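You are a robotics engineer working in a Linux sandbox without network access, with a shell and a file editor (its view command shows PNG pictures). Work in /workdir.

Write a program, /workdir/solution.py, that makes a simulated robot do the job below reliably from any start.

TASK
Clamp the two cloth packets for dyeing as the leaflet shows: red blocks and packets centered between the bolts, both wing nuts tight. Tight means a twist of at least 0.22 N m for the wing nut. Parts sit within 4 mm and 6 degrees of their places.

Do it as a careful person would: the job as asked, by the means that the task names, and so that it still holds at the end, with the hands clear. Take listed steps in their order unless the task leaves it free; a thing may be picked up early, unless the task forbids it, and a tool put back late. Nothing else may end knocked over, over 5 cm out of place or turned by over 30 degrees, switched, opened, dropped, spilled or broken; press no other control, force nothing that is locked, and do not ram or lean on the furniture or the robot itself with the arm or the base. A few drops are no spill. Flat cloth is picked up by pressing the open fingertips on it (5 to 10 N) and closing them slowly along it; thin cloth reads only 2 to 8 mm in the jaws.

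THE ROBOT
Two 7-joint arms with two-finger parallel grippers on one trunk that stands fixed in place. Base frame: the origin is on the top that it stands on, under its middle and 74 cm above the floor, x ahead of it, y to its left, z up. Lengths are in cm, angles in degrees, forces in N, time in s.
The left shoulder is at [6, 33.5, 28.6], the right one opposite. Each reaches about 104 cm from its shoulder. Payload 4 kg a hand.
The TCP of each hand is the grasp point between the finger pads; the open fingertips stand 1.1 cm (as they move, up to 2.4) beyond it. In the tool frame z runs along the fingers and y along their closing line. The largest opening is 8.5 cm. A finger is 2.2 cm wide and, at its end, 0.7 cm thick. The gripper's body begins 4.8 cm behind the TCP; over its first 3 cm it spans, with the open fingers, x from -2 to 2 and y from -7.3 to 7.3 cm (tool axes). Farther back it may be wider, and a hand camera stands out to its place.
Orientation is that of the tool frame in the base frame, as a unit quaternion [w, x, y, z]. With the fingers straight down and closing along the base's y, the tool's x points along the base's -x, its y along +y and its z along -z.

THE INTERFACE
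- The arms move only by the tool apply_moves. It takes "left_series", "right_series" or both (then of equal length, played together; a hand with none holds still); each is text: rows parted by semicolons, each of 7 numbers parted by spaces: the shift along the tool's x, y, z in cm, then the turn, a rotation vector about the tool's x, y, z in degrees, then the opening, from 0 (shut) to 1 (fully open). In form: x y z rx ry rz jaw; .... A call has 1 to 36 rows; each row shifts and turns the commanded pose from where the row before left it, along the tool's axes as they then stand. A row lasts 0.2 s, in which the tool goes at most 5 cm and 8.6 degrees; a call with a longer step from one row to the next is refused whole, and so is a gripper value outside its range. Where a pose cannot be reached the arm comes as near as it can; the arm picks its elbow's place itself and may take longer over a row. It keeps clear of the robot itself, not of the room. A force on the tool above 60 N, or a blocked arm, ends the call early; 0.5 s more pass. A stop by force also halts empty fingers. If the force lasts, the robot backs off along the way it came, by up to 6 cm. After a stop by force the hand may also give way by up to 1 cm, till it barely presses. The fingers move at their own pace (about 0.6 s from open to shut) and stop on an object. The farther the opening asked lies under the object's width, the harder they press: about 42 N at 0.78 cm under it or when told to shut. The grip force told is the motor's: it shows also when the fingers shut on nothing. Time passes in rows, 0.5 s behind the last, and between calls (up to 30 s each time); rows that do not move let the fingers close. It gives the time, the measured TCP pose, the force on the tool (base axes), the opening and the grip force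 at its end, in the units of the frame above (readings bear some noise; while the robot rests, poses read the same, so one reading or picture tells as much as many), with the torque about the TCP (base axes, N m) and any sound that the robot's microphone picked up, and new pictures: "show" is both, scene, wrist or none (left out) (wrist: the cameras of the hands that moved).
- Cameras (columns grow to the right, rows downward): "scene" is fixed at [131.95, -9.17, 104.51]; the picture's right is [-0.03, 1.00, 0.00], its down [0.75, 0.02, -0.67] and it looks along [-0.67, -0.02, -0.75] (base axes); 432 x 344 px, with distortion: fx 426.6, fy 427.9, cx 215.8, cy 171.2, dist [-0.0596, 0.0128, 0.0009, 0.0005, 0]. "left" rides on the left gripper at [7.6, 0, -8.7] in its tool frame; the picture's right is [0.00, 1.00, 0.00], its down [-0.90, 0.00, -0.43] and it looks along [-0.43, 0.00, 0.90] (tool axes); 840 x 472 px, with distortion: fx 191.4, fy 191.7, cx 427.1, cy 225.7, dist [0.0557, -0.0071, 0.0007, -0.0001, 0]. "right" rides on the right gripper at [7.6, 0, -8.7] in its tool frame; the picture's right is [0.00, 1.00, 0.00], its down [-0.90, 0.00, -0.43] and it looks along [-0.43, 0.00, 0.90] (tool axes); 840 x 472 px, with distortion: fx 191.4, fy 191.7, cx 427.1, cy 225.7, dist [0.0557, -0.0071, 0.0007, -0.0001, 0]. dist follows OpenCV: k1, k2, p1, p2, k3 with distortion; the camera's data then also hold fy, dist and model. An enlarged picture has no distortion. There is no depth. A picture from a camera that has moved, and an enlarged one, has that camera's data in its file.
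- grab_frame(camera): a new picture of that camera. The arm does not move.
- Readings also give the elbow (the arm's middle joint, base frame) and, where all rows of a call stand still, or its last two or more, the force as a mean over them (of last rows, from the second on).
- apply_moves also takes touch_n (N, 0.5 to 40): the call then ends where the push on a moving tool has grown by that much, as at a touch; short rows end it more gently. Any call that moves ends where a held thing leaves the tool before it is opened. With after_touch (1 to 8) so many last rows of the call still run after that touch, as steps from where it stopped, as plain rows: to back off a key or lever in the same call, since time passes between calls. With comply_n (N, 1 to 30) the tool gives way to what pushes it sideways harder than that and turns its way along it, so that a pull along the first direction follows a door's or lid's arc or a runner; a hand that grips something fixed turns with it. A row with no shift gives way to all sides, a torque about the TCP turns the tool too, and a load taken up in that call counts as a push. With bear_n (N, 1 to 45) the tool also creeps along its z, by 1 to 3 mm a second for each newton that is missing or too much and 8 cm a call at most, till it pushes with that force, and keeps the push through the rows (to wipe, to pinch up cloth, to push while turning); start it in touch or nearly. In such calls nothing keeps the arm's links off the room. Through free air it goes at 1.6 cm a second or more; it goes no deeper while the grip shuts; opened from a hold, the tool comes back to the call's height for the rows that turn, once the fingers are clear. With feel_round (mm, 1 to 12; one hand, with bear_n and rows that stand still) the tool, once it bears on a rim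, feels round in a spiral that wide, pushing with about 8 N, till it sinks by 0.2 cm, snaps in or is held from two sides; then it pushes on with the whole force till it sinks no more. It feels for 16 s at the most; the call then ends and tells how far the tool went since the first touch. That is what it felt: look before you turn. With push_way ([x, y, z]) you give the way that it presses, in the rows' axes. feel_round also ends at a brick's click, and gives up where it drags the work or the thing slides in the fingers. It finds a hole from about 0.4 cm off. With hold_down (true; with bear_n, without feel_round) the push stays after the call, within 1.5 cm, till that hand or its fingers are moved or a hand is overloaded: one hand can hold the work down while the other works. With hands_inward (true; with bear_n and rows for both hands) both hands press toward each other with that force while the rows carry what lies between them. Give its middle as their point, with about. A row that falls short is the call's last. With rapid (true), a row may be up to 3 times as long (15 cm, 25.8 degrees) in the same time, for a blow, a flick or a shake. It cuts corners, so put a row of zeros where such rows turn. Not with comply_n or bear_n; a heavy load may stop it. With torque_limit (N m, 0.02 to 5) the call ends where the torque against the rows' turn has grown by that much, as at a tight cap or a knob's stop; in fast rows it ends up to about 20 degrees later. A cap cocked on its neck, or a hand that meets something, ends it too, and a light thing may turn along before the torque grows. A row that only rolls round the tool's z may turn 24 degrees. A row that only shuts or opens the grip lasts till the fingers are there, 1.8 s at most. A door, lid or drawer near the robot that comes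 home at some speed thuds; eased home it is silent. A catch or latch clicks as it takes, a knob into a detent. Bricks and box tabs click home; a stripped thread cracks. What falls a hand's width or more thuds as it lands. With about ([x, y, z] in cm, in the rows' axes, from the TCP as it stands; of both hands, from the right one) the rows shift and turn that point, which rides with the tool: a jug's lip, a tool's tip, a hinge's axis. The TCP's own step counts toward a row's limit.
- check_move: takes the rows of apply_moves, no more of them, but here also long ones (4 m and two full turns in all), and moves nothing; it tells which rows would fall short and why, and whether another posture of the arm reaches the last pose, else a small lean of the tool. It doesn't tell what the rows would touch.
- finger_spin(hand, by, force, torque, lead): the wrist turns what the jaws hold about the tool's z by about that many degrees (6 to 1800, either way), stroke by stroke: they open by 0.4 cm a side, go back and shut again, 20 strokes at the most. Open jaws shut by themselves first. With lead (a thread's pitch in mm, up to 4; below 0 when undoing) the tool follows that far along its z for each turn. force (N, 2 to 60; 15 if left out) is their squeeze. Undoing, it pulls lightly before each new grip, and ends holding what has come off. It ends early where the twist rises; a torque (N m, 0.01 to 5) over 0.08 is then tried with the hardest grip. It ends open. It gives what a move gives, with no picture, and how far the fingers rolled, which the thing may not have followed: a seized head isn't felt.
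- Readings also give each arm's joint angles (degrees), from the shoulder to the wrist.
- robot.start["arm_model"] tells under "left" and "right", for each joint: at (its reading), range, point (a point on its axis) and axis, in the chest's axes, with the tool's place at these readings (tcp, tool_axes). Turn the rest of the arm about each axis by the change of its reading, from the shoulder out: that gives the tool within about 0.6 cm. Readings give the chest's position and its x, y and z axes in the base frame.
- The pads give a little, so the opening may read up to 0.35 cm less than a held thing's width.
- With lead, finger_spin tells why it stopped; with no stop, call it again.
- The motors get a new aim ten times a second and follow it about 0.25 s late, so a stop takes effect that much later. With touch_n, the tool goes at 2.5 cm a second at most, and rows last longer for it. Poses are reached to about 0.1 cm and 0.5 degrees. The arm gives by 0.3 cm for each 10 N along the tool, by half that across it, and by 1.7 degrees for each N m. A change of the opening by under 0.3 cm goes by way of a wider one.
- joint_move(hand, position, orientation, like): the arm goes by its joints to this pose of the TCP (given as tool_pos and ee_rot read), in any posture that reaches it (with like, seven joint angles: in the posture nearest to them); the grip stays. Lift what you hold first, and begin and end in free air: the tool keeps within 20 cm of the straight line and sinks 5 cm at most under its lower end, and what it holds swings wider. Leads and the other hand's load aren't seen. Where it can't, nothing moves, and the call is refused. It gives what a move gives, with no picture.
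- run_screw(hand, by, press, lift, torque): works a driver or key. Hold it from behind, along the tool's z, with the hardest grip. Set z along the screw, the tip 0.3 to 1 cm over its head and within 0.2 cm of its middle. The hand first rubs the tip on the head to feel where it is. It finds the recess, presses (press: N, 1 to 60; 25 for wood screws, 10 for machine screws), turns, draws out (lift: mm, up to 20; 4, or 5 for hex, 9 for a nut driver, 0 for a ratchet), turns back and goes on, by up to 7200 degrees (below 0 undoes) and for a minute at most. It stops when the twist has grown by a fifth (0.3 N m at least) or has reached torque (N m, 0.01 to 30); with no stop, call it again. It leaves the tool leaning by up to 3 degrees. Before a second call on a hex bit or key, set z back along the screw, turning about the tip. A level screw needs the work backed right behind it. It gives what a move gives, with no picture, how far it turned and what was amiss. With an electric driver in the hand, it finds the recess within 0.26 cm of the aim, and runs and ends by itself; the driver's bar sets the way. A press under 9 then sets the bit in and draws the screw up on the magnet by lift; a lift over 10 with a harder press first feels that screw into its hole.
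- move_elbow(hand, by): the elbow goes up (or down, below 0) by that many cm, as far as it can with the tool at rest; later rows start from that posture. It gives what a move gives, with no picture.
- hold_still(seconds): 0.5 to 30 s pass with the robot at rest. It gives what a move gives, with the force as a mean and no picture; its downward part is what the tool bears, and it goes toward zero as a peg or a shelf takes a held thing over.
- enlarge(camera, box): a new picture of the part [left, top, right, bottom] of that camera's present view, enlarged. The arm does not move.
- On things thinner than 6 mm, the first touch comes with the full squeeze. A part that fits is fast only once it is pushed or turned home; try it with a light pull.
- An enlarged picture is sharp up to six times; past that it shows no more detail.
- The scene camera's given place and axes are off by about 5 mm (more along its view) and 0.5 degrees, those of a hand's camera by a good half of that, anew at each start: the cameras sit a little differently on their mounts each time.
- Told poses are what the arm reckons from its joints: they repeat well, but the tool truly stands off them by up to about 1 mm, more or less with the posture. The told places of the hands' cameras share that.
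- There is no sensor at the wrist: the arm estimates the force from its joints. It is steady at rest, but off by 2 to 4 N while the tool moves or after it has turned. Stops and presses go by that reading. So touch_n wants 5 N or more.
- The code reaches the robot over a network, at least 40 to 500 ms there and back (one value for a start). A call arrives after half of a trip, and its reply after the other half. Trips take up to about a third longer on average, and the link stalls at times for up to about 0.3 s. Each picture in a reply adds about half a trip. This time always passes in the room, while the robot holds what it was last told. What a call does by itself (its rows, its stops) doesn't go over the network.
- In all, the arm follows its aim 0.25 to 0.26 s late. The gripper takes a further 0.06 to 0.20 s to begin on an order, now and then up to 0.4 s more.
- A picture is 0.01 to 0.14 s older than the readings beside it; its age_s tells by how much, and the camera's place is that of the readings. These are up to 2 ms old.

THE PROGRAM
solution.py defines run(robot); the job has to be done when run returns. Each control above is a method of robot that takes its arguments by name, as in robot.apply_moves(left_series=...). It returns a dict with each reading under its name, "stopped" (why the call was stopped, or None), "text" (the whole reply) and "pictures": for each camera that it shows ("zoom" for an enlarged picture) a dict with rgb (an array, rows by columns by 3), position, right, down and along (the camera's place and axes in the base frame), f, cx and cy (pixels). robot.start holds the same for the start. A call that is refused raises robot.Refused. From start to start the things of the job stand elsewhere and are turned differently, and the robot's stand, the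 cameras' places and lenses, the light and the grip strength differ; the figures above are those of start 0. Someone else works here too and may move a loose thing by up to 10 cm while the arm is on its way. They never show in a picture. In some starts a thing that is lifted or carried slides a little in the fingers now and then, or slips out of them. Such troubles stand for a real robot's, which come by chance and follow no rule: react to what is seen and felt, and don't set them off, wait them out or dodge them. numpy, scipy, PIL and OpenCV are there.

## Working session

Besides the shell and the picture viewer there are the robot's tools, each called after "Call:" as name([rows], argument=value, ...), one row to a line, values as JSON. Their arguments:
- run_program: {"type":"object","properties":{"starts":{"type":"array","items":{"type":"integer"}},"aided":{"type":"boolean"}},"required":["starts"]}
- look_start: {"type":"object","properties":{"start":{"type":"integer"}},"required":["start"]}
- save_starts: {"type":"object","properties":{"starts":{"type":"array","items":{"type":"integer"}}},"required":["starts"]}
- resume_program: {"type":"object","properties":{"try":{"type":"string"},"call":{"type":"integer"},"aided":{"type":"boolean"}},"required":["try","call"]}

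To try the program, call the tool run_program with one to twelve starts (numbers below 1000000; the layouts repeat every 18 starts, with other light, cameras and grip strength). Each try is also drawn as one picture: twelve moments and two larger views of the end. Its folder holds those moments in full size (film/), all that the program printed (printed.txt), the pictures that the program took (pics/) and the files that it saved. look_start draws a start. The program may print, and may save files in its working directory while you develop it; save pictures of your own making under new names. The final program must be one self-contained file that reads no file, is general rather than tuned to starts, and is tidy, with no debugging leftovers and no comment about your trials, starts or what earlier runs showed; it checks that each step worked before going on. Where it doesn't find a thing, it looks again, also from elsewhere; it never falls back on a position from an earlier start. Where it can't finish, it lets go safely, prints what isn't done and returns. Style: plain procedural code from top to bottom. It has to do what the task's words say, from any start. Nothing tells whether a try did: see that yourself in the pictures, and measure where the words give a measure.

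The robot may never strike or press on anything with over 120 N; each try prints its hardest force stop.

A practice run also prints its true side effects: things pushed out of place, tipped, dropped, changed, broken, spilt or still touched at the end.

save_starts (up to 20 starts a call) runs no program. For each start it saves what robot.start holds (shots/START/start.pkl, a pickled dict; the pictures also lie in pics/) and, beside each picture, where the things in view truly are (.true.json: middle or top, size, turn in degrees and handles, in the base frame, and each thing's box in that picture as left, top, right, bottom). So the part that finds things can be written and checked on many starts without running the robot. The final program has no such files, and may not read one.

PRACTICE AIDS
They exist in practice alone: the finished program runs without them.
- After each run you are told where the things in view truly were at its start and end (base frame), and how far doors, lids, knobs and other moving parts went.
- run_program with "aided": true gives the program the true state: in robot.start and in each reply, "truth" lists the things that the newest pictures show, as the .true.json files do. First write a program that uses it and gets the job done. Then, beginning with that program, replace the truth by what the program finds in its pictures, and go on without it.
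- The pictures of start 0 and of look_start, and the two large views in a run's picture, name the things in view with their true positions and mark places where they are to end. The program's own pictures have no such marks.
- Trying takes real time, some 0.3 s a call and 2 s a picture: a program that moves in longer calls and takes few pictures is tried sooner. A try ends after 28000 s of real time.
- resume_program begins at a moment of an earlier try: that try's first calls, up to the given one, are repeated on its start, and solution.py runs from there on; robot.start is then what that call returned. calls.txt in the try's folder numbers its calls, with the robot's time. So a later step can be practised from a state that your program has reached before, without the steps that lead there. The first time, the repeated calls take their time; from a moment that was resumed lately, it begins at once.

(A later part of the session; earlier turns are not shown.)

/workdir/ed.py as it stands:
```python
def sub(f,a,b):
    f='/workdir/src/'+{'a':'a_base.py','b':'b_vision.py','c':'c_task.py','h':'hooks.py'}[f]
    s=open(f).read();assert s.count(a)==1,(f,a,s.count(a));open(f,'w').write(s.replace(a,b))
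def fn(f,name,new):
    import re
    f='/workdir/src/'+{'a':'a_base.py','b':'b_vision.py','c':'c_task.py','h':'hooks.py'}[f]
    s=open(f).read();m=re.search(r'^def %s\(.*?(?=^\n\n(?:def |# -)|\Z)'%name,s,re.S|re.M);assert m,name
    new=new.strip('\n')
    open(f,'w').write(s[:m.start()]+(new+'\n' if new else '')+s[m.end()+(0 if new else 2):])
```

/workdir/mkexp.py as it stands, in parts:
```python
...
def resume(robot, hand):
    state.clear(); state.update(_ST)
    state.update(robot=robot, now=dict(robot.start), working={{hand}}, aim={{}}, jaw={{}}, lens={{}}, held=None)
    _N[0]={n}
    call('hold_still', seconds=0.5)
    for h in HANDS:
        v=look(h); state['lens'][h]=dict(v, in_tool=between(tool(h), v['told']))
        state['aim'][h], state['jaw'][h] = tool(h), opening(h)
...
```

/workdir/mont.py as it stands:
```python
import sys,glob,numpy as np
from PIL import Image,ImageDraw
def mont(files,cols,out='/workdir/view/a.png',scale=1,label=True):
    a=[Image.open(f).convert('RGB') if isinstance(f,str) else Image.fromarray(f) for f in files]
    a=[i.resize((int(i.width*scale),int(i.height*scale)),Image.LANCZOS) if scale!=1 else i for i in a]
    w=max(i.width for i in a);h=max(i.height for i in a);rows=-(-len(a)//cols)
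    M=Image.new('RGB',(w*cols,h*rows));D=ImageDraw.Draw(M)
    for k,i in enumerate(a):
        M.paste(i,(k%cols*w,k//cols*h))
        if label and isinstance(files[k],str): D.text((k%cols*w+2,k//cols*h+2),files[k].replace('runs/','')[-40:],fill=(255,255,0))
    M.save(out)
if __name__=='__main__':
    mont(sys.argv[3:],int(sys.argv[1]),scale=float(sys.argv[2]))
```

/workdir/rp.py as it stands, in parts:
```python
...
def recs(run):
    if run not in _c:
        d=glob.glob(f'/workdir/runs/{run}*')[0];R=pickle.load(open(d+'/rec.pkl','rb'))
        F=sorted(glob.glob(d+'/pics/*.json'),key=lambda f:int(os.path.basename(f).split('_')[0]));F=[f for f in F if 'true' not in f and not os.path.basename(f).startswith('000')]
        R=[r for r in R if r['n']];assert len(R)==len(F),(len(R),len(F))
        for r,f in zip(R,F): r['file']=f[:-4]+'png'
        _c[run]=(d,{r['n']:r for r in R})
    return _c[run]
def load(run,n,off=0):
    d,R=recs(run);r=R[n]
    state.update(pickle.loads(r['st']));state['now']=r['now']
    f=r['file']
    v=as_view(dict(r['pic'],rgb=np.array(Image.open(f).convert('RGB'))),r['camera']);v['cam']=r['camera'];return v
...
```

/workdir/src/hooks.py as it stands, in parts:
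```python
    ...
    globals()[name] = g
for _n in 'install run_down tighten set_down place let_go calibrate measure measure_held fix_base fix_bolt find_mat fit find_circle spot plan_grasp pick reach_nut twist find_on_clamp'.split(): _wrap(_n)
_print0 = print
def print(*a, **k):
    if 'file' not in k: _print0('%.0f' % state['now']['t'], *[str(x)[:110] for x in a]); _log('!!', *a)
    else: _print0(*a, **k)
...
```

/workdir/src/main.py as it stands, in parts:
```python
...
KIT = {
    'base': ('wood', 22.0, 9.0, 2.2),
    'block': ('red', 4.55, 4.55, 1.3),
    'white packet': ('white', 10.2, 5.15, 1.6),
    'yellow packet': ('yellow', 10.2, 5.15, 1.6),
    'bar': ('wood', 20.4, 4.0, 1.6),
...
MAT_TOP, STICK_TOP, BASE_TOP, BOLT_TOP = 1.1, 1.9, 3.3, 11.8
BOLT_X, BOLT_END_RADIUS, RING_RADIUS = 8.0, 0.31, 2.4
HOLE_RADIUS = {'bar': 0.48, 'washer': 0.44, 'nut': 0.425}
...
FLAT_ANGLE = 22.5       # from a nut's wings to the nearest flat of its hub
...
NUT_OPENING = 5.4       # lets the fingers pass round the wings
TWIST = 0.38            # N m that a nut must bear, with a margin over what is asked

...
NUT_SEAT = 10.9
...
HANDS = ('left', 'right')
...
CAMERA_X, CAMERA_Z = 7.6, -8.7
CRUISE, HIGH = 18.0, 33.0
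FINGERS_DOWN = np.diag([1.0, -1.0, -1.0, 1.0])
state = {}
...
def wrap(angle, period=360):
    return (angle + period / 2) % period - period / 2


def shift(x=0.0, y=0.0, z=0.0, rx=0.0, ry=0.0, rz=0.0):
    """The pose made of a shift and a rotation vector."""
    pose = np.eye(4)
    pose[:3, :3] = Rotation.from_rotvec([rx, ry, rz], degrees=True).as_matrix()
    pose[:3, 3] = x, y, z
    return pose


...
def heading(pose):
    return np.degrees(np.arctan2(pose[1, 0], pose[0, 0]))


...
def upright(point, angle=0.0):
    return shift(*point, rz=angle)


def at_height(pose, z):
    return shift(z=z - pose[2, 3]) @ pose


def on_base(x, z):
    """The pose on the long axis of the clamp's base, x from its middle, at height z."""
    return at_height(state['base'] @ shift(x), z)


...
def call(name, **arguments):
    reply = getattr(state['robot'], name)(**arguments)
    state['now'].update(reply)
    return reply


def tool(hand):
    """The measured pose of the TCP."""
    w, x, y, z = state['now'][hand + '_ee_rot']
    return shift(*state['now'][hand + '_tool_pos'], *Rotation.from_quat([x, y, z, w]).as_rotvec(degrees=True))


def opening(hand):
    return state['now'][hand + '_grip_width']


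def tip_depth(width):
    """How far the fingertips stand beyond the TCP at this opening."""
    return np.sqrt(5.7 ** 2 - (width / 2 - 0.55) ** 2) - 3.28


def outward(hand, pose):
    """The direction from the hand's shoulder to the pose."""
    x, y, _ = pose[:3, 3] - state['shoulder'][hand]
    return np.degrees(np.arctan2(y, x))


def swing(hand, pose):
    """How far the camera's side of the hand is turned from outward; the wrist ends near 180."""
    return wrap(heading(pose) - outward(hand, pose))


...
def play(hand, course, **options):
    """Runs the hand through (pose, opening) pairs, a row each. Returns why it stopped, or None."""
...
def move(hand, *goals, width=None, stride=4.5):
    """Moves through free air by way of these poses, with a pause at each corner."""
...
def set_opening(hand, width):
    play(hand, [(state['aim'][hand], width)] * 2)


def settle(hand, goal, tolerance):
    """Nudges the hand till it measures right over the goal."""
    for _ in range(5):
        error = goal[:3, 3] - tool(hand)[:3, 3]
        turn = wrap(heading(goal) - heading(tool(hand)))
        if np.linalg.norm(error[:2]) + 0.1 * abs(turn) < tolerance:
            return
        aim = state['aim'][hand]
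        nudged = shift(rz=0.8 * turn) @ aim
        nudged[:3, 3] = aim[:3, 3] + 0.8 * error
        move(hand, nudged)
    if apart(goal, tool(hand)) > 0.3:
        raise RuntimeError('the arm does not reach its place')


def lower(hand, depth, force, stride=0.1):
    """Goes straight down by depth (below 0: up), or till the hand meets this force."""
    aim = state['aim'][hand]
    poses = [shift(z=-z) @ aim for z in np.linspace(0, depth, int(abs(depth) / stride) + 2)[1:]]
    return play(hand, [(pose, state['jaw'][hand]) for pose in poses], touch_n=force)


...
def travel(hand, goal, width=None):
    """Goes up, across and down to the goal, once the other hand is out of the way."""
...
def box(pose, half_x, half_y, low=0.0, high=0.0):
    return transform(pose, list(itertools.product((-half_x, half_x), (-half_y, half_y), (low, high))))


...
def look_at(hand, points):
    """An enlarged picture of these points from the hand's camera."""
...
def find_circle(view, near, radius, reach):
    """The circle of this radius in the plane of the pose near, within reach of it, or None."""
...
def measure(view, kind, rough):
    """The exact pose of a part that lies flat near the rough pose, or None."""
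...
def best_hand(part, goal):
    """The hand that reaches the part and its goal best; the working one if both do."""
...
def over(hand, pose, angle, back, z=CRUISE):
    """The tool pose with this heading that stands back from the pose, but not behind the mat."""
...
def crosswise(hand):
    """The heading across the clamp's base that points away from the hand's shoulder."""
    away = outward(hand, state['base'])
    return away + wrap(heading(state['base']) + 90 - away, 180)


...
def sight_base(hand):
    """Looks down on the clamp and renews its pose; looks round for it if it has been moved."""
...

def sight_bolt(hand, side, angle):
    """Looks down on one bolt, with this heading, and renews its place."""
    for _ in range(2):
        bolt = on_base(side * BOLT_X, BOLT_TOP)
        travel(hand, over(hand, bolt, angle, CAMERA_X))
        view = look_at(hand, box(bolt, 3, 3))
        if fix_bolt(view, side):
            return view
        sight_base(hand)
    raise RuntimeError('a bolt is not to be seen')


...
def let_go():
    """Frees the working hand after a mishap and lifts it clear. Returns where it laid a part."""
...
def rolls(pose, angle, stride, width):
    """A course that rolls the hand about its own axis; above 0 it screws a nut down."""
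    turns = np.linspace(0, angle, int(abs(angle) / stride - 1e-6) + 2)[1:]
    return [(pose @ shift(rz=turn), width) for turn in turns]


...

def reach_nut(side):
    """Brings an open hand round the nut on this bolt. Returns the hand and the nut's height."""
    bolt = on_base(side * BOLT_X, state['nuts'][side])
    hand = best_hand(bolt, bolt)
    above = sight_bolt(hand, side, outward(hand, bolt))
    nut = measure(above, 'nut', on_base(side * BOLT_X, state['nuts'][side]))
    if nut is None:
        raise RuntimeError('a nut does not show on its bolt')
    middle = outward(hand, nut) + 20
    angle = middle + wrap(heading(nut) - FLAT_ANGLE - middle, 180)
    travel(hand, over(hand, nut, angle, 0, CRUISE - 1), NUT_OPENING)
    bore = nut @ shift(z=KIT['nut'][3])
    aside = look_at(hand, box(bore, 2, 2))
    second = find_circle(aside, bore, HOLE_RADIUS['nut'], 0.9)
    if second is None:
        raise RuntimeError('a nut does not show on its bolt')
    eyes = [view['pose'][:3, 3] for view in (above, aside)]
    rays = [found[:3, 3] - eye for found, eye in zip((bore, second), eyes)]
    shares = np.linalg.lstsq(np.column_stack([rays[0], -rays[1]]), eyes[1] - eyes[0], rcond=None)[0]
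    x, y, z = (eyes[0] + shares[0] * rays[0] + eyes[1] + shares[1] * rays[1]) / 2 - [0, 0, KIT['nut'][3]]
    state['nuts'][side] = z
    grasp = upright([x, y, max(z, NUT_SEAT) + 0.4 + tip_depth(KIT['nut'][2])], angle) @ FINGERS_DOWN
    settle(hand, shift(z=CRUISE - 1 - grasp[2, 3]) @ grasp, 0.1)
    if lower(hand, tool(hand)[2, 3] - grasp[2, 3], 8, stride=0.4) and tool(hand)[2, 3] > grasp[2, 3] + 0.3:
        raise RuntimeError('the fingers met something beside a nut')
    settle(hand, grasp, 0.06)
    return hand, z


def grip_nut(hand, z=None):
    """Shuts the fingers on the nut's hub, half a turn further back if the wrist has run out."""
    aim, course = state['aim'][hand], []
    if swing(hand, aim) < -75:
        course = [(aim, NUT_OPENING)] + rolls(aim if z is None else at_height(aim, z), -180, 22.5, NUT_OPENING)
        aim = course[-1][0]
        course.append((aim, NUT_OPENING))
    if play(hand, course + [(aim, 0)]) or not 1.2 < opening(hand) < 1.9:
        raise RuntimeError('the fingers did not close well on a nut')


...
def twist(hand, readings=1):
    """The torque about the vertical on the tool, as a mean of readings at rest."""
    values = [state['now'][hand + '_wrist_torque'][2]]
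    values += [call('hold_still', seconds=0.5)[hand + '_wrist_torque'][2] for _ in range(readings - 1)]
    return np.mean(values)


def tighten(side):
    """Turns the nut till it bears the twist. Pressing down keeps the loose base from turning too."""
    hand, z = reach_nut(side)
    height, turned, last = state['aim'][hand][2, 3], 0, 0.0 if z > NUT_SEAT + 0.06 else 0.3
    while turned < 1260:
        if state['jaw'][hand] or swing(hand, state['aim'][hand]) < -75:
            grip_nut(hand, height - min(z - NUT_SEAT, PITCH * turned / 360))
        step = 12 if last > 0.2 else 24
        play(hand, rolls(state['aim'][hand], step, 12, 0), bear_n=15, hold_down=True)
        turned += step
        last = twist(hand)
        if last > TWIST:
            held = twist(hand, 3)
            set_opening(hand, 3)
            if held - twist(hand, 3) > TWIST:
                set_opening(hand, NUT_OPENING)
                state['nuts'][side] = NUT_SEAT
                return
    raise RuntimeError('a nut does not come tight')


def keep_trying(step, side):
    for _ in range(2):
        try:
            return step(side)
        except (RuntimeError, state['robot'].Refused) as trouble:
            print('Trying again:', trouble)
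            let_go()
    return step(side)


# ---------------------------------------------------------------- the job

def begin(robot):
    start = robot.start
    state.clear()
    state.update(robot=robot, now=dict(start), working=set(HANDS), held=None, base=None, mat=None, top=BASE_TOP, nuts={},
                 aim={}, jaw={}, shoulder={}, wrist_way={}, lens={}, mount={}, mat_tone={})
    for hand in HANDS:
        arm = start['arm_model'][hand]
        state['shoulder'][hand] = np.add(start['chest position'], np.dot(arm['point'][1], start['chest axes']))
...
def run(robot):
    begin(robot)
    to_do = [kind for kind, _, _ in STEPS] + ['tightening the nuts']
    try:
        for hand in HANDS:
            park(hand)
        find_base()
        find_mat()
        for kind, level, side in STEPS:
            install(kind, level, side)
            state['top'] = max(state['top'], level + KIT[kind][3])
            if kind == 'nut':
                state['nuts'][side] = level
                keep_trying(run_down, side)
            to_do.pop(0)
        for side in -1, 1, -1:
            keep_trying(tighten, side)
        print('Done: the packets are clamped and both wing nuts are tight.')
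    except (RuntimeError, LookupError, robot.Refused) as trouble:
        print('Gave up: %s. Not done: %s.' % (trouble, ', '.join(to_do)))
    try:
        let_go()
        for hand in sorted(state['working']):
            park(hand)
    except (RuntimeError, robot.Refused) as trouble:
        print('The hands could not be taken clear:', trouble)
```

```bash
cd /workdir; python3 - <<'E'
from ed import *
fn('c','sight_bolt','')
fn('c','reach_nut','''
def reach_nut(hand, side):
    """Brings the open hand round the nut on this bolt. Returns the nut's height."""
    rough = on_base(side * BOLT_X, state['nuts'][side])
    travel(hand, over(hand, rough, outward(hand, rough), CAMERA_X))
    above = look_at(hand, box(rough, 3, 3, 1, 1))
    nut = measure(above, 'nut', rough)
    if nut is None:
        raise RuntimeError('a nut does not show on its bolt')
    middle = outward(hand, nut) + 20
    angle = middle + wrap(heading(nut) - FLAT_ANGLE - middle, 180)
    travel(hand, over(hand, nut, angle, 0, CRUISE - 1), NUT_OPENING)

    # The rays from two places to the bore meet at its true height.
    bore = nut @ shift(z=KIT['nut'][3])
    aside = look_at(hand, box(bore, 2, 2))
    second = find_circle(aside, bore, HOLE_RADIUS['nut'], 0.6)
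    if second is None:
        raise RuntimeError('a nut does not show on its bolt')
    eyes = [view['pose'][:3, 3] for view in (above, aside)]
    rays = [found[:3, 3] - eye for found, eye in zip((bore, second), eyes)]
    shares = np.linalg.lstsq(np.column_stack([rays[0], -rays[1]]), eyes[1] - eyes[0], rcond=None)[0]
    x, y, z = (eyes[0] + shares[0] * rays[0] + eyes[1] + shares[1] * rays[1]) / 2 - [0, 0, KIT['nut'][3]]
    state['nuts'][side] = z = np.clip(z, NUT_SEAT, BOLT_TOP)
    state['base'] = shift(*[x, y] - rough[:2, 3]) @ state['base']

    grasp = upright([x, y, z + 0.4 + tip_depth(KIT['nut'][2])], angle) @ FINGERS_DOWN
    settle(hand, at_height(grasp, CRUISE - 1), 0.1)
    if lower(hand, tool(hand)[2, 3] - grasp[2, 3], 8, stride=0.4) and tool(hand)[2, 3] > grasp[2, 3] + 0.3:
        raise RuntimeError('the fingers met something beside a nut')
    settle(hand, grasp, 0.07)
    return z
''')
fn('c','grip_nut','''
def grip_nut(hand):
    """Shuts the fingers on the nut's hub, half a turn further back if the wrist has run out."""
    aim, course = state['aim'][hand], []
    if swing(hand, aim) < -75:
        course = [(aim, NUT_OPENING)] + rolls(aim, -180, 22.5, NUT_OPENING)
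        aim = course[-1][0]
        course.append((aim, NUT_OPENING))
    if play(hand, course + [(aim, 0)]) or not 1.2 < opening(hand) < 1.9:
        raise RuntimeError('the fingers did not close well on a nut')
''')
sub('c',"""    for _ in range(5):
        hand, z = reach_nut(side)
""","""    bolt = on_base(side * BOLT_X, BOLT_TOP)
    hand = best_hand(bolt, bolt)
    for _ in range(5):
        z = reach_nut(hand, side)
""")
fn('c','twist','''
def torque(hand):
    """The torque about the vertical that the tool bears at rest."""
    return np.mean([call('hold_still', seconds=0.5)[hand + '_wrist_torque'][2] for _ in range(2)])


def hold_base(hand, side):
    """Presses the loose base down at one end. The hand leans to keep clear of the bar."""
    sight_base(hand)
    edge = upright(on_base(side * 9.8, BASE_TOP + 0.7)[:3, 3], crosswise(hand)) @ shift(-3.7)
    pose = edge @ shift(ry=-35) @ shift(1.1, 0, tip_depth(0)) @ FINGERS_DOWN
    travel(hand, pose @ shift(z=-3), 0)
    move(hand, pose, stride=1.5)
    lower(hand, 1.2, 6, stride=0.2)
    downward = [round(float(value), 3) for value in -tool(hand)[2, :3]]
    play(hand, [(state['aim'][hand], 0)] * 5, bear_n=12, push_way=downward, hold_down=True)
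    if abs(tool(hand)[2, 3] - pose[2, 3] + 0.7) > 0.45:
        raise RuntimeError('the fingers do not rest on the base')


def turn_tight(hand, side):
    """Turns the nut in steps till it bears the twist. Returns how far it went.

    The torque reading drifts as the wrist turns, so the twist is taken from how far the reading
    falls when the fingers open.
    """
    reach_nut(hand, side)
    turned = 0
    while turned < 1260:
        grip_nut(hand)
        lowest, step, rise = state['now'][hand + '_wrist_torque'][2], 6, 0
        while rise < TWIST and swing(hand, state['aim'][hand]) > (-120 if rise > 0.2 else -90):
            course = rolls(state['aim'][hand], step, 8, 0)
            if play(hand, course + course[-1:] * 2):
                raise RuntimeError('a nut does not turn')
            reading = state['now'][hand + '_wrist_torque'][2]
            turned, lowest = turned + step, min(lowest, reading)
            rise = reading - lowest
            step = 8 if rise > 0.2 else 16
        held = torque(hand)
        set_opening(hand, NUT_OPENING)
        if held - torque(hand) > TWIST - 0.06:
            return turned
    raise RuntimeError('a nut does not come tight')
''')
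fn('c','tighten','''
def tighten(side):
    """Tightens one nut while the other hand holds the base. Returns how far the nut went."""
    hand, helper = HANDS if on_base(side, 0)[1, 3] > state['base'][1, 3] else HANDS[::-1]
    try:
        hold_base(helper, -side)
        state['working'].discard(helper)
        return turn_tight(hand, side)
    finally:
        state['working'].add(helper)
        move(helper, shift(z=0.8) @ state['aim'][helper] @ shift(z=-3), stride=1.5)
        let_go()
''')
fn('c','keep_trying','''
def keep_trying(step, side):
    for _ in range(3):
        try:
            return step(side)
        except (RuntimeError, state['robot'].Refused) as trouble:
            print('Trying again:', trouble)
            let_go()
            sight_base(best_hand(state['base'], state['base']))
    return step(side)


def tighten_both():
    """Tightens the nuts by turns, till one of them proves to have stayed tight."""
    for index, side in enumerate((-1, 1) * 4):
        if keep_trying(tighten, side) < 25 and index >= 2:
            return
    raise RuntimeError('the nuts do not stay tight')
''')
sub('c',"""        for side in -1, 1, -1:
            keep_trying(tighten, side)
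""","""        tighten_both()
""")
sub('a',"TWIST = 0.38 ","TWIST = 0.48 ")
sub('h',"reach_nut twist find","reach_nut torque hold_base turn_tight find")
E
cat > dev/e1.py <<'E'
def experiment(robot):
    h='left'; resume(robot,h)
    tighten_both()
E
python3 mkexp.py 021_start3 279 dev/e1.py; python3 -m pyflakes src/main.py
```

```text
python3.13: No module named pyflakes
```

Call:
resume_program(try="021_start3", call=279, aided=true)

```text
start 3: the program ran to its end; ended at 998 s after 272 calls; force stops 0; side effects: none; picture: runs/023_start3/film.png
truly, at the start (base frame, cm): resist block middle [59.2, -27.2, 1.8], turned 105.0 degrees; cloth packet middle [41.5, -33.0, 1.9], turned 93.0 degrees; cloth packet middle [50.0, -33.0, 1.9], turned 86.0 degrees; resist block middle [59.0, -37.5, 1.8], turned 90.0 degrees; clamp bar middle [58.4, -4.8, 1.9], turned -80.0 degrees; steel washer middle [58.5, 10.0, 2.0], turned 90.0 degrees; steel washer middle [50.5, 10.0, 2.0], turned 90.0 degrees; wing nut middle [58.8, 16.3, 2.2], turned -139.0 degrees; wing nut middle [50.5, 18.0, 2.2], turned 130.0 degrees; clamp leaflet middle [18.7, 1.2, 13.3], turned 89.0 degrees; clamp base middle [46.5, -10.0, 6.4], turned 90.0 degrees; project board middle [50.5, -10.0, 1.0], turned 90.0 degrees
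truly, at the end (base frame, cm): resist block middle [46.5, -9.5, 8.4], turned -166.0 degrees; cloth packet middle [46.6, -9.9, 5.4], turned -91.0 degrees; cloth packet middle [46.6, -9.9, 7.0], turned 89.0 degrees; clamp bar middle [46.6, -10.0, 9.9], turned -93.0 degrees; steel washer middle [46.1, -18.0, 10.8], turned 107.0 degrees; steel washer middle [46.9, -2.1, 10.8], turned 126.0 degrees; wing nut middle [46.1, -18.0, 11.9], turned 170.0 degrees; wing nut middle [46.9, -2.1, 11.9], turned -177.0 degrees; clamp base middle [46.5, -10.0, 6.4], turned 87.0 degrees; project board middle [50.6, -10.0, 1.0], turned 90.0 degrees; clamp leaflet middle [18.7, 1.2, 13.3], turned 89.0 degrees
901 Trying again: the arm does not reach its place
936 Trying again: the arm does not reach its place
971 Trying again: the arm does not reach its place
ing
    return step(side)
  File "solution.py", line 1233, in g
    r = f(*a, **k)
  File "solution.py", line 1114, in tighten
    hold_base(helper, -side)
    ~~~~~~~~~^^^^^^^^^^^^^^^
  File "solution.py", line 1233, in g
    r = f(*a, **k)
  File "solution.py", line 1081, in hold_base
    raise RuntimeError('the fingers do not rest on the base')
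RuntimeError: the fingers do not rest on the base
```

```bash
cd /workdir; cat > tl.py <<'E'
import sys,re
out=[]
for l in open(sys.argv[1]):
    if '== tighten' in l: out.append('\n'+l.strip()+' |')
    if not out: continue
    m=re.search(r'#\d+ (\w) (\d+) (.*?)D\[(\S+) (\S+) (\S+)\|h(\S+) .*w (\S+) F (\[.*?\]) Tz (\S+)',l)
    if m and 1.3<float(m[8])<1.9: out.append(m[10])
    if m and 'bear' in m[3]: out.append('HOLD z%s F%s'%(m[6],m[9]))
    if ' torque (' in l: out.append('T'+l.split('->')[1].split()[0])
    if 'turn_tight' in l: out.append('=> '+l.split('->')[1].split()[0])
    if 'fix_base' in l: out.append('base'+l.split('TRUE')[-1][:28])
    if 'measure (' in l and 'nut' in l: out.append('nut'+l.split('TRUE')[-1][:28])
    if '!!' in l: out.append(l.strip())
print(*out)
E
python3 tl.py runs/023_start3/log.txt
```

```text
583.4 == tighten (-1) | base [46.4, -9.8, 6.4] y90.0 t0  HOLD z5.86 F[-1.6, 0.8, 11.2] nut [46.4, -17.8, 12.0] y-87.0  -0.03 -0.07 -0.03 -0.05 0.04 -0.05 -0.03 0.04 -0.04 0.0 -0.01 T-0.04 T-0.03 -0.12 -0.05 -0.08 -0.17 -0.32 -0.13 -0.1 -0.04 -0.07 -0.08 0.04 -0.05 0.01 -0.03 -0.16 0.05 -0.22 T-0.21 T-0.06 0.04 -0.07 -0.01 -0.04 -0.03 -0.1 0.07 0.16 -0.08 0.27 0.29 0.15 0.24 0.27 0.71 T0.27 T-0.02 0.28 0.2 -0.13 0.15 0.18 0.2 0.08 0.09 0.63 T0.40 T0.01 0.45 0.72 T0.87 T-0.07 => 582 -0.13 -0.11 
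733.0 == tighten (1) | -0.22 base [46.3, -9.9, 6.4] y89.0 t0  HOLD z5.81 F[-2.4, -2.2, 13.0] -0.2 nut [46.4, -1.9, 12.0] y124.0 t -0.03 -0.01 -0.01 -0.12 -0.18 T-0.15 T-0.23 0.08 0.15 0.25 0.13 0.12 0.17 0.1 0.07 0.08 0.06 -0.09 0.01 -0.21 T-0.26 T-0.23 0.14 0.03 0.19 0.21 0.32 0.22 1.0 T0.98 T0.08 => 314 -0.06 -0.17 
828.7 == tighten (-1) | -0.17 base [46.5, -10.0, 6.4] y88.0 t0 HOLD z5.87 F[-2.6, 2.3, 12.5] -0.13 nut [46.2, -18.0, 11.9] y-156.0 0.08 0.23 0.45 0.45 0.6 T0.42 T-0.01 => 38 -0.07 0.0 
869.6 == tighten (1) | -0.12 base [46.5, -10.0, 6.4] y87.0 t0 HOLD z5.82 F[-3.1, -1.7, 12.5] -0.13 nut [46.9, -2.1, 11.9] y-177.0  -0.13 -0.34 901.3 !! Trying again: the arm does not reach its place base [46.5, -10.0, 6.4] y87.0 t0 
908.6 == tighten (1) | base [46.5, -10.0, 6.4] y87.0 t0 HOLD z5.82 F[-2.6, 0.0, 12.2] nut [46.9, -2.1, 11.9] y-177.0  -0.43 -0.23 935.7 !! Trying again: the arm does not reach its place base [46.5, -10.0, 6.4] y87.0 t0 
943.1 == tighten (1) | base [46.5, -10.0, 6.4] y87.0 t0 HOLD z5.80 F[-1.6, -0.6, 12.1] nut [46.9, -2.1, 11.9] y-177.0  -0.14 -0.19 970.9 !! Trying again: the arm does not reach its place base [46.5, -10.0, 6.4] y87.0 t0 
978.9 == tighten (1) | base [46.5, -10.0, 6.4] y87.0 t0 HOLD z6.60 F[-1.1, 0.6, 0.4] -0.01 -0.18
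```

View /workdir/runs/023_start3/film.png

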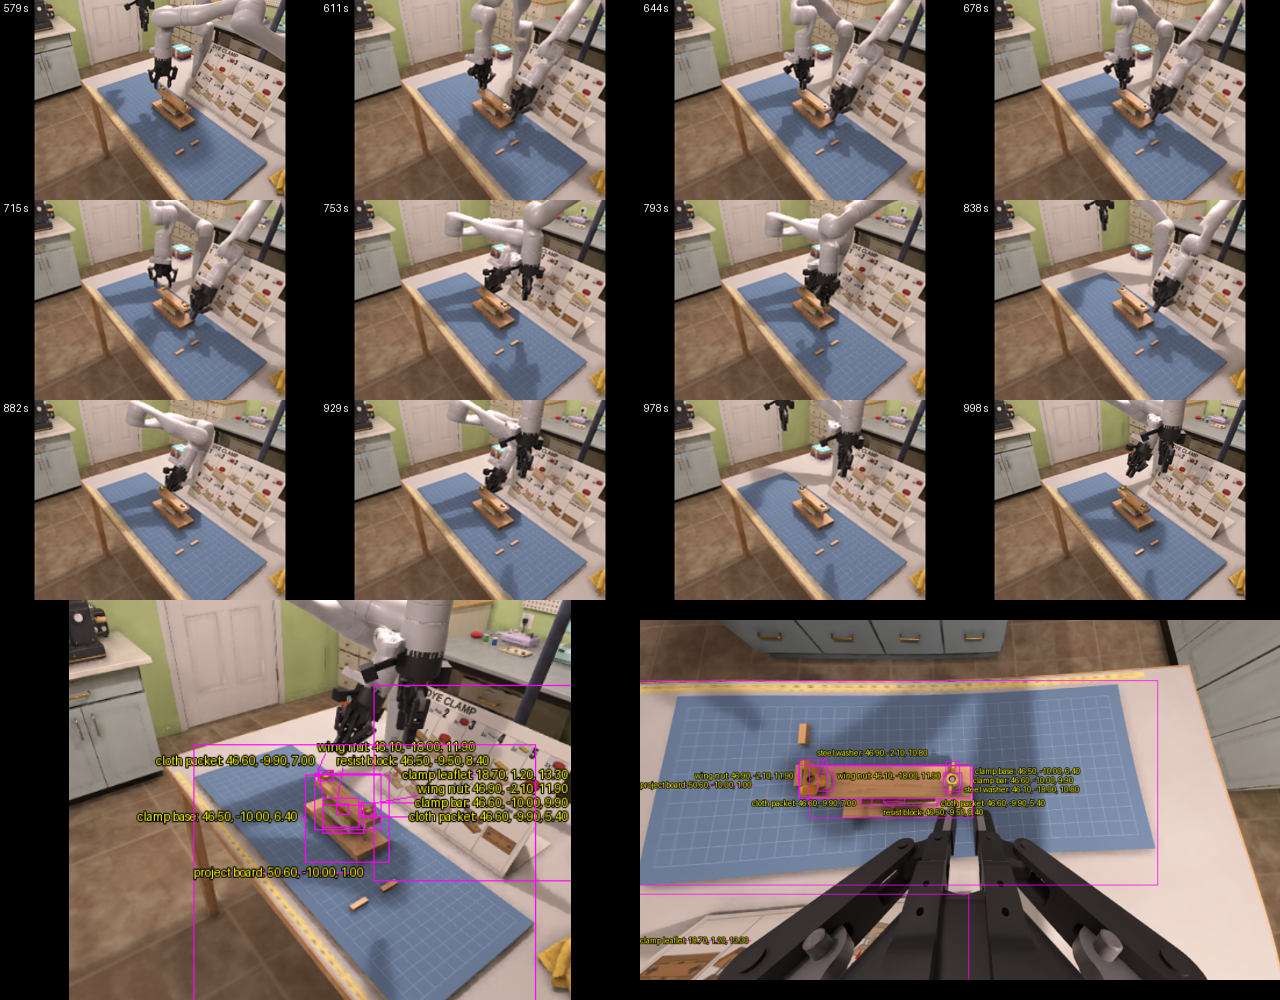

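```bash
cd /workdir; L=runs/023_start3/log.txt; python3 - <<'E'
from rp import *
d,R=recs('023_start3') if 0 else (None,None)
for r in pickle.load(open('runs/023_start3/rec.pkl','rb')):
    T=r['now'].get('truth') or []
    print(r['now']['t'],*[(t['name'][-5:],t['centre'],t['tilt']) for t in T if t['name'] in('resist block','clamp bar') and t['centre'][2]>8])
E
grep 'truth' $L | grep -o '^ *[0-9.]*\|block([^)]*8\.[0-9] [^)]*)' | paste -s | sed 's/\t */ /g' | grep -o '[0-9.]* block([^)]*)' | head -20; awk '$1>880 && $1<902' $L | grep -v 'circle\|truth\|fit' | cut -c1-250
```

```text
583.4 ('block', [46.3, -9.8, 8.4], 0) ('p bar', [46.4, -9.8, 9.9], 0)
583.4 ('block', [46.3, -9.8, 8.4], 0) ('p bar', [46.4, -9.8, 9.9], 0)
587.1 ('block', [46.3, -9.8, 8.4], 0) ('p bar', [46.4, -9.8, 9.9], 0)
597.9 ('block', [46.3, -9.8, 8.4], 0) ('p bar', [46.4, -9.8, 9.9], 0)
600.9 ('block', [46.3, -9.8, 8.4], 0) ('p bar', [46.4, -9.8, 9.9], 0)
739.0 ('block', [46.3, -9.6, 8.4], 0) ('p bar', [46.3, -9.9, 9.9], 1)
752.7 ('block', [46.3, -9.6, 8.4], 0) ('p bar', [46.3, -9.9, 9.9], 1)
755.3 ('block', [46.3, -9.6, 8.4], 0) ('p bar', [46.3, -9.9, 9.9], 1)
834.0 ('block', [46.5, -9.5, 8.4], 0) ('p bar', [46.6, -10.0, 9.9], 0)
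845.5 ('block', [46.5, -9.5, 8.4], 0) ('p bar', [46.6, -10.0, 9.9], 0)
847.6 ('block', [46.5, -9.5, 8.4], 0) ('p bar', [46.6, -10.0, 9.9], 0)
876.4 ('block', [46.5, -9.5, 8.4], 0) ('p bar', [46.5, -10.0, 9.9], 0)
889.8 ('block', [46.5, -9.5, 8.4], 0) ('p bar', [46.5, -10.0, 9.9], 0)
891.1 ('block', [46.5, -9.5, 8.4], 0) ('p bar', [46.5, -10.0, 9.9], 0)
908.6 ('block', [46.5, -9.5, 8.4], 0) ('p bar', [46.5, -10.0, 9.9], 0)
913.5 ('block', [46.5, -9.5, 8.4], 0) ('p bar', [46.5, -10.0, 9.9], 0)
924.3 ('block', [46.5, -9.5, 8.4], 0) ('p bar', [46.5, -10.0, 9.9], 0)
925.7 ('block', [46.5, -9.5, 8.4], 0) ('p bar', [46.6, -10.0, 9.9], 0)
943.1 ('block', [46.5, -9.5, 8.4], 0) ('p bar', [46.6, -10.0, 9.9], 0)
947.9 ('block', [46.5, -9.5, 8.4], 0) ('p bar', [46.6, -10.0, 9.9], 0)
959.2 ('block', [46.5, -9.5, 8.4], 0) ('p bar', [46.6, -10.0, 9.9], 0)
960.5 ('block', [46.5, -9.5, 8.4], 0) ('p bar', [46.6, -10.0, 9.9], 0)
978.9 ('block', [46.5, -9.5, 8.4], 0) ('p bar', [46.6, -10.0, 9.9], 0)
983.6 ('block', [46.5, -9.5, 8.4], 0) ('p bar', [46.6, -10.0, 9.9], 0)
583.4 block(46.3 -9.8 8.4 y-164.0 t0)
621.0 block(46.3 -9.8 8.4 y-165.0 t0)
672.6 block(46.3 -9.8 8.5 y-164.0 t0)
677.2 block(46.3 -9.8 8.5 y-165.0 t0)
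705.5 block(46.3 -9.7 8.4 y-164.0 t0)
708.9 block(46.3 -9.7 8.4 y-164.0 t1)
717.3 block(46.3 -9.6 8.4 y-164.0 t0)
719.9 block(46.3 -9.6 8.4 y-164.0 t1)
766.9 block(46.3 -9.5 8.4 y-164.0 t0)
768.5 block(46.3 -9.5 8.4 y-164.0 t1)
793.0 block(46.3 -9.4 8.4 y-164.0 t0)
817.6 block(46.4 -9.5 8.5 y-165.0 t1)
821.5 block(46.5 -9.5 8.4 y-165.0 t0)
856.9 block(46.5 -9.5 8.4 y-166.0 t0)
 880.8    #467 r 8  D[40.25 -19.36 9.10|h-2.8 t34.1] w 0.0 F [2.0, -3.7, 3.8] Tz 0.33 J7 -141.4  
 882.1    #468 r 3  D[41.81 -19.68 6.53|h-2.9 t34.1] w 0.0 F [0.5, -2.3, 4.1] Tz 0.35 J7 -139.2  
 884.1    #469 r 6 {'touch_n': 6} D[41.77 -19.68 5.83|h-2.7 t34.2] w 0.0 F [-0.7, -0.3, 1.2] Tz -0.17 J7 -140.0 stopped in row 6 (right hand): the force on the tool changed by as much as was asked; the commanded pose now lies on the row's line, as fa
 885.9    #470 r 5 {'bear_n': 12, 'push_way': [-0.563, -0.012, 0.827], 'hold_down': True} D[41.79 -19.67 5.82|h-2.7 t34.5] w 0.0 F [-3.1, -1.7, 12.5] Tz -0.03 J7 -140.5  
 885.9 hold_base (right -1) -> None  c0.2
 889.8    #471 l 15  D[40.99 3.77 33.01|h-39.7 t0.3] w 1.47 F [0.2, -0.4, 0.7] Tz -0.13 J7 -35.9  
 889.8 measure (view472 nut [46.82 -2.06 11.05|h87.3 t0.0]) -> [46.82 -2.11 11.05|h3.0 t0.0] TRUE [46.9, -2.1, 11.9] y-177.0 t0 z10.9 c0.0
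 891.1    #473 l 8  D[41.36 3.63 33.03|h-38.5 t0.3] w 5.41 F [-0.7, -1.5, 0.7] Tz -0.24 J7 -36.5  
 892.5    #475 l 4  D[41.63 3.45 32.54|h-37.7 t0.3] w 5.41 F [-0.1, -0.5, 1.3] Tz -0.08 J7 -37.2  
 893.4    #476 l 4  D[41.88 3.23 31.64|h-36.6 t0.9] w 5.41 F [0.6, -0.4, 0.8] Tz -0.14 J7 -39.9  
 894.3    #477 l 3  D[42.12 3.14 31.31|h-36.1 t1.0] w 5.41 F [-0.4, -0.8, 0.9] Tz -0.15 J7 -38.7  
 895.2    #478 l 3  D[42.59 2.94 30.40|h-34.5 t1.7] w 5.41 F [-0.1, 0.4, 0.0] Tz -0.2 J7 -39.2  
 896.1    #479 l 3  D[43.03 2.74 29.61|h-33.1 t2.1] w 5.41 F [1.1, -0.7, 1.5] Tz -0.13 J7 -40.7  
 897.6    #480 r 3  D[40.27 -19.38 8.69|h-2.4 t34.2] w 0.0 F [1.5, 0.8, -1.9] Tz -0.17 J7 -141.5  
 897.6 == let_go ()
 898.5    #481 l 1  D[43.04 2.75 29.61|h-33.1 t2.2] w 5.41 F [1.2, -0.2, 1.2] Tz -0.16 J7 -40.7  
 900.0    #482 r 2  D[40.26 -19.38 8.66|h-2.6 t34.1] w 1.47 F [1.5, 0.9, -1.6] Tz -0.13 J7 -141.5  
 901.3    #483 r 3  D[40.25 -19.43 17.91|h-2.6 t34.1] w 1.47 F [1.0, 2.4, -1.8] Tz -0.34 J7 -127.5  
 901.3 let_go () -> None  c0.0
 901.3 !! Trying again: the arm does not reach its place
 901.3 == let_go ()
```

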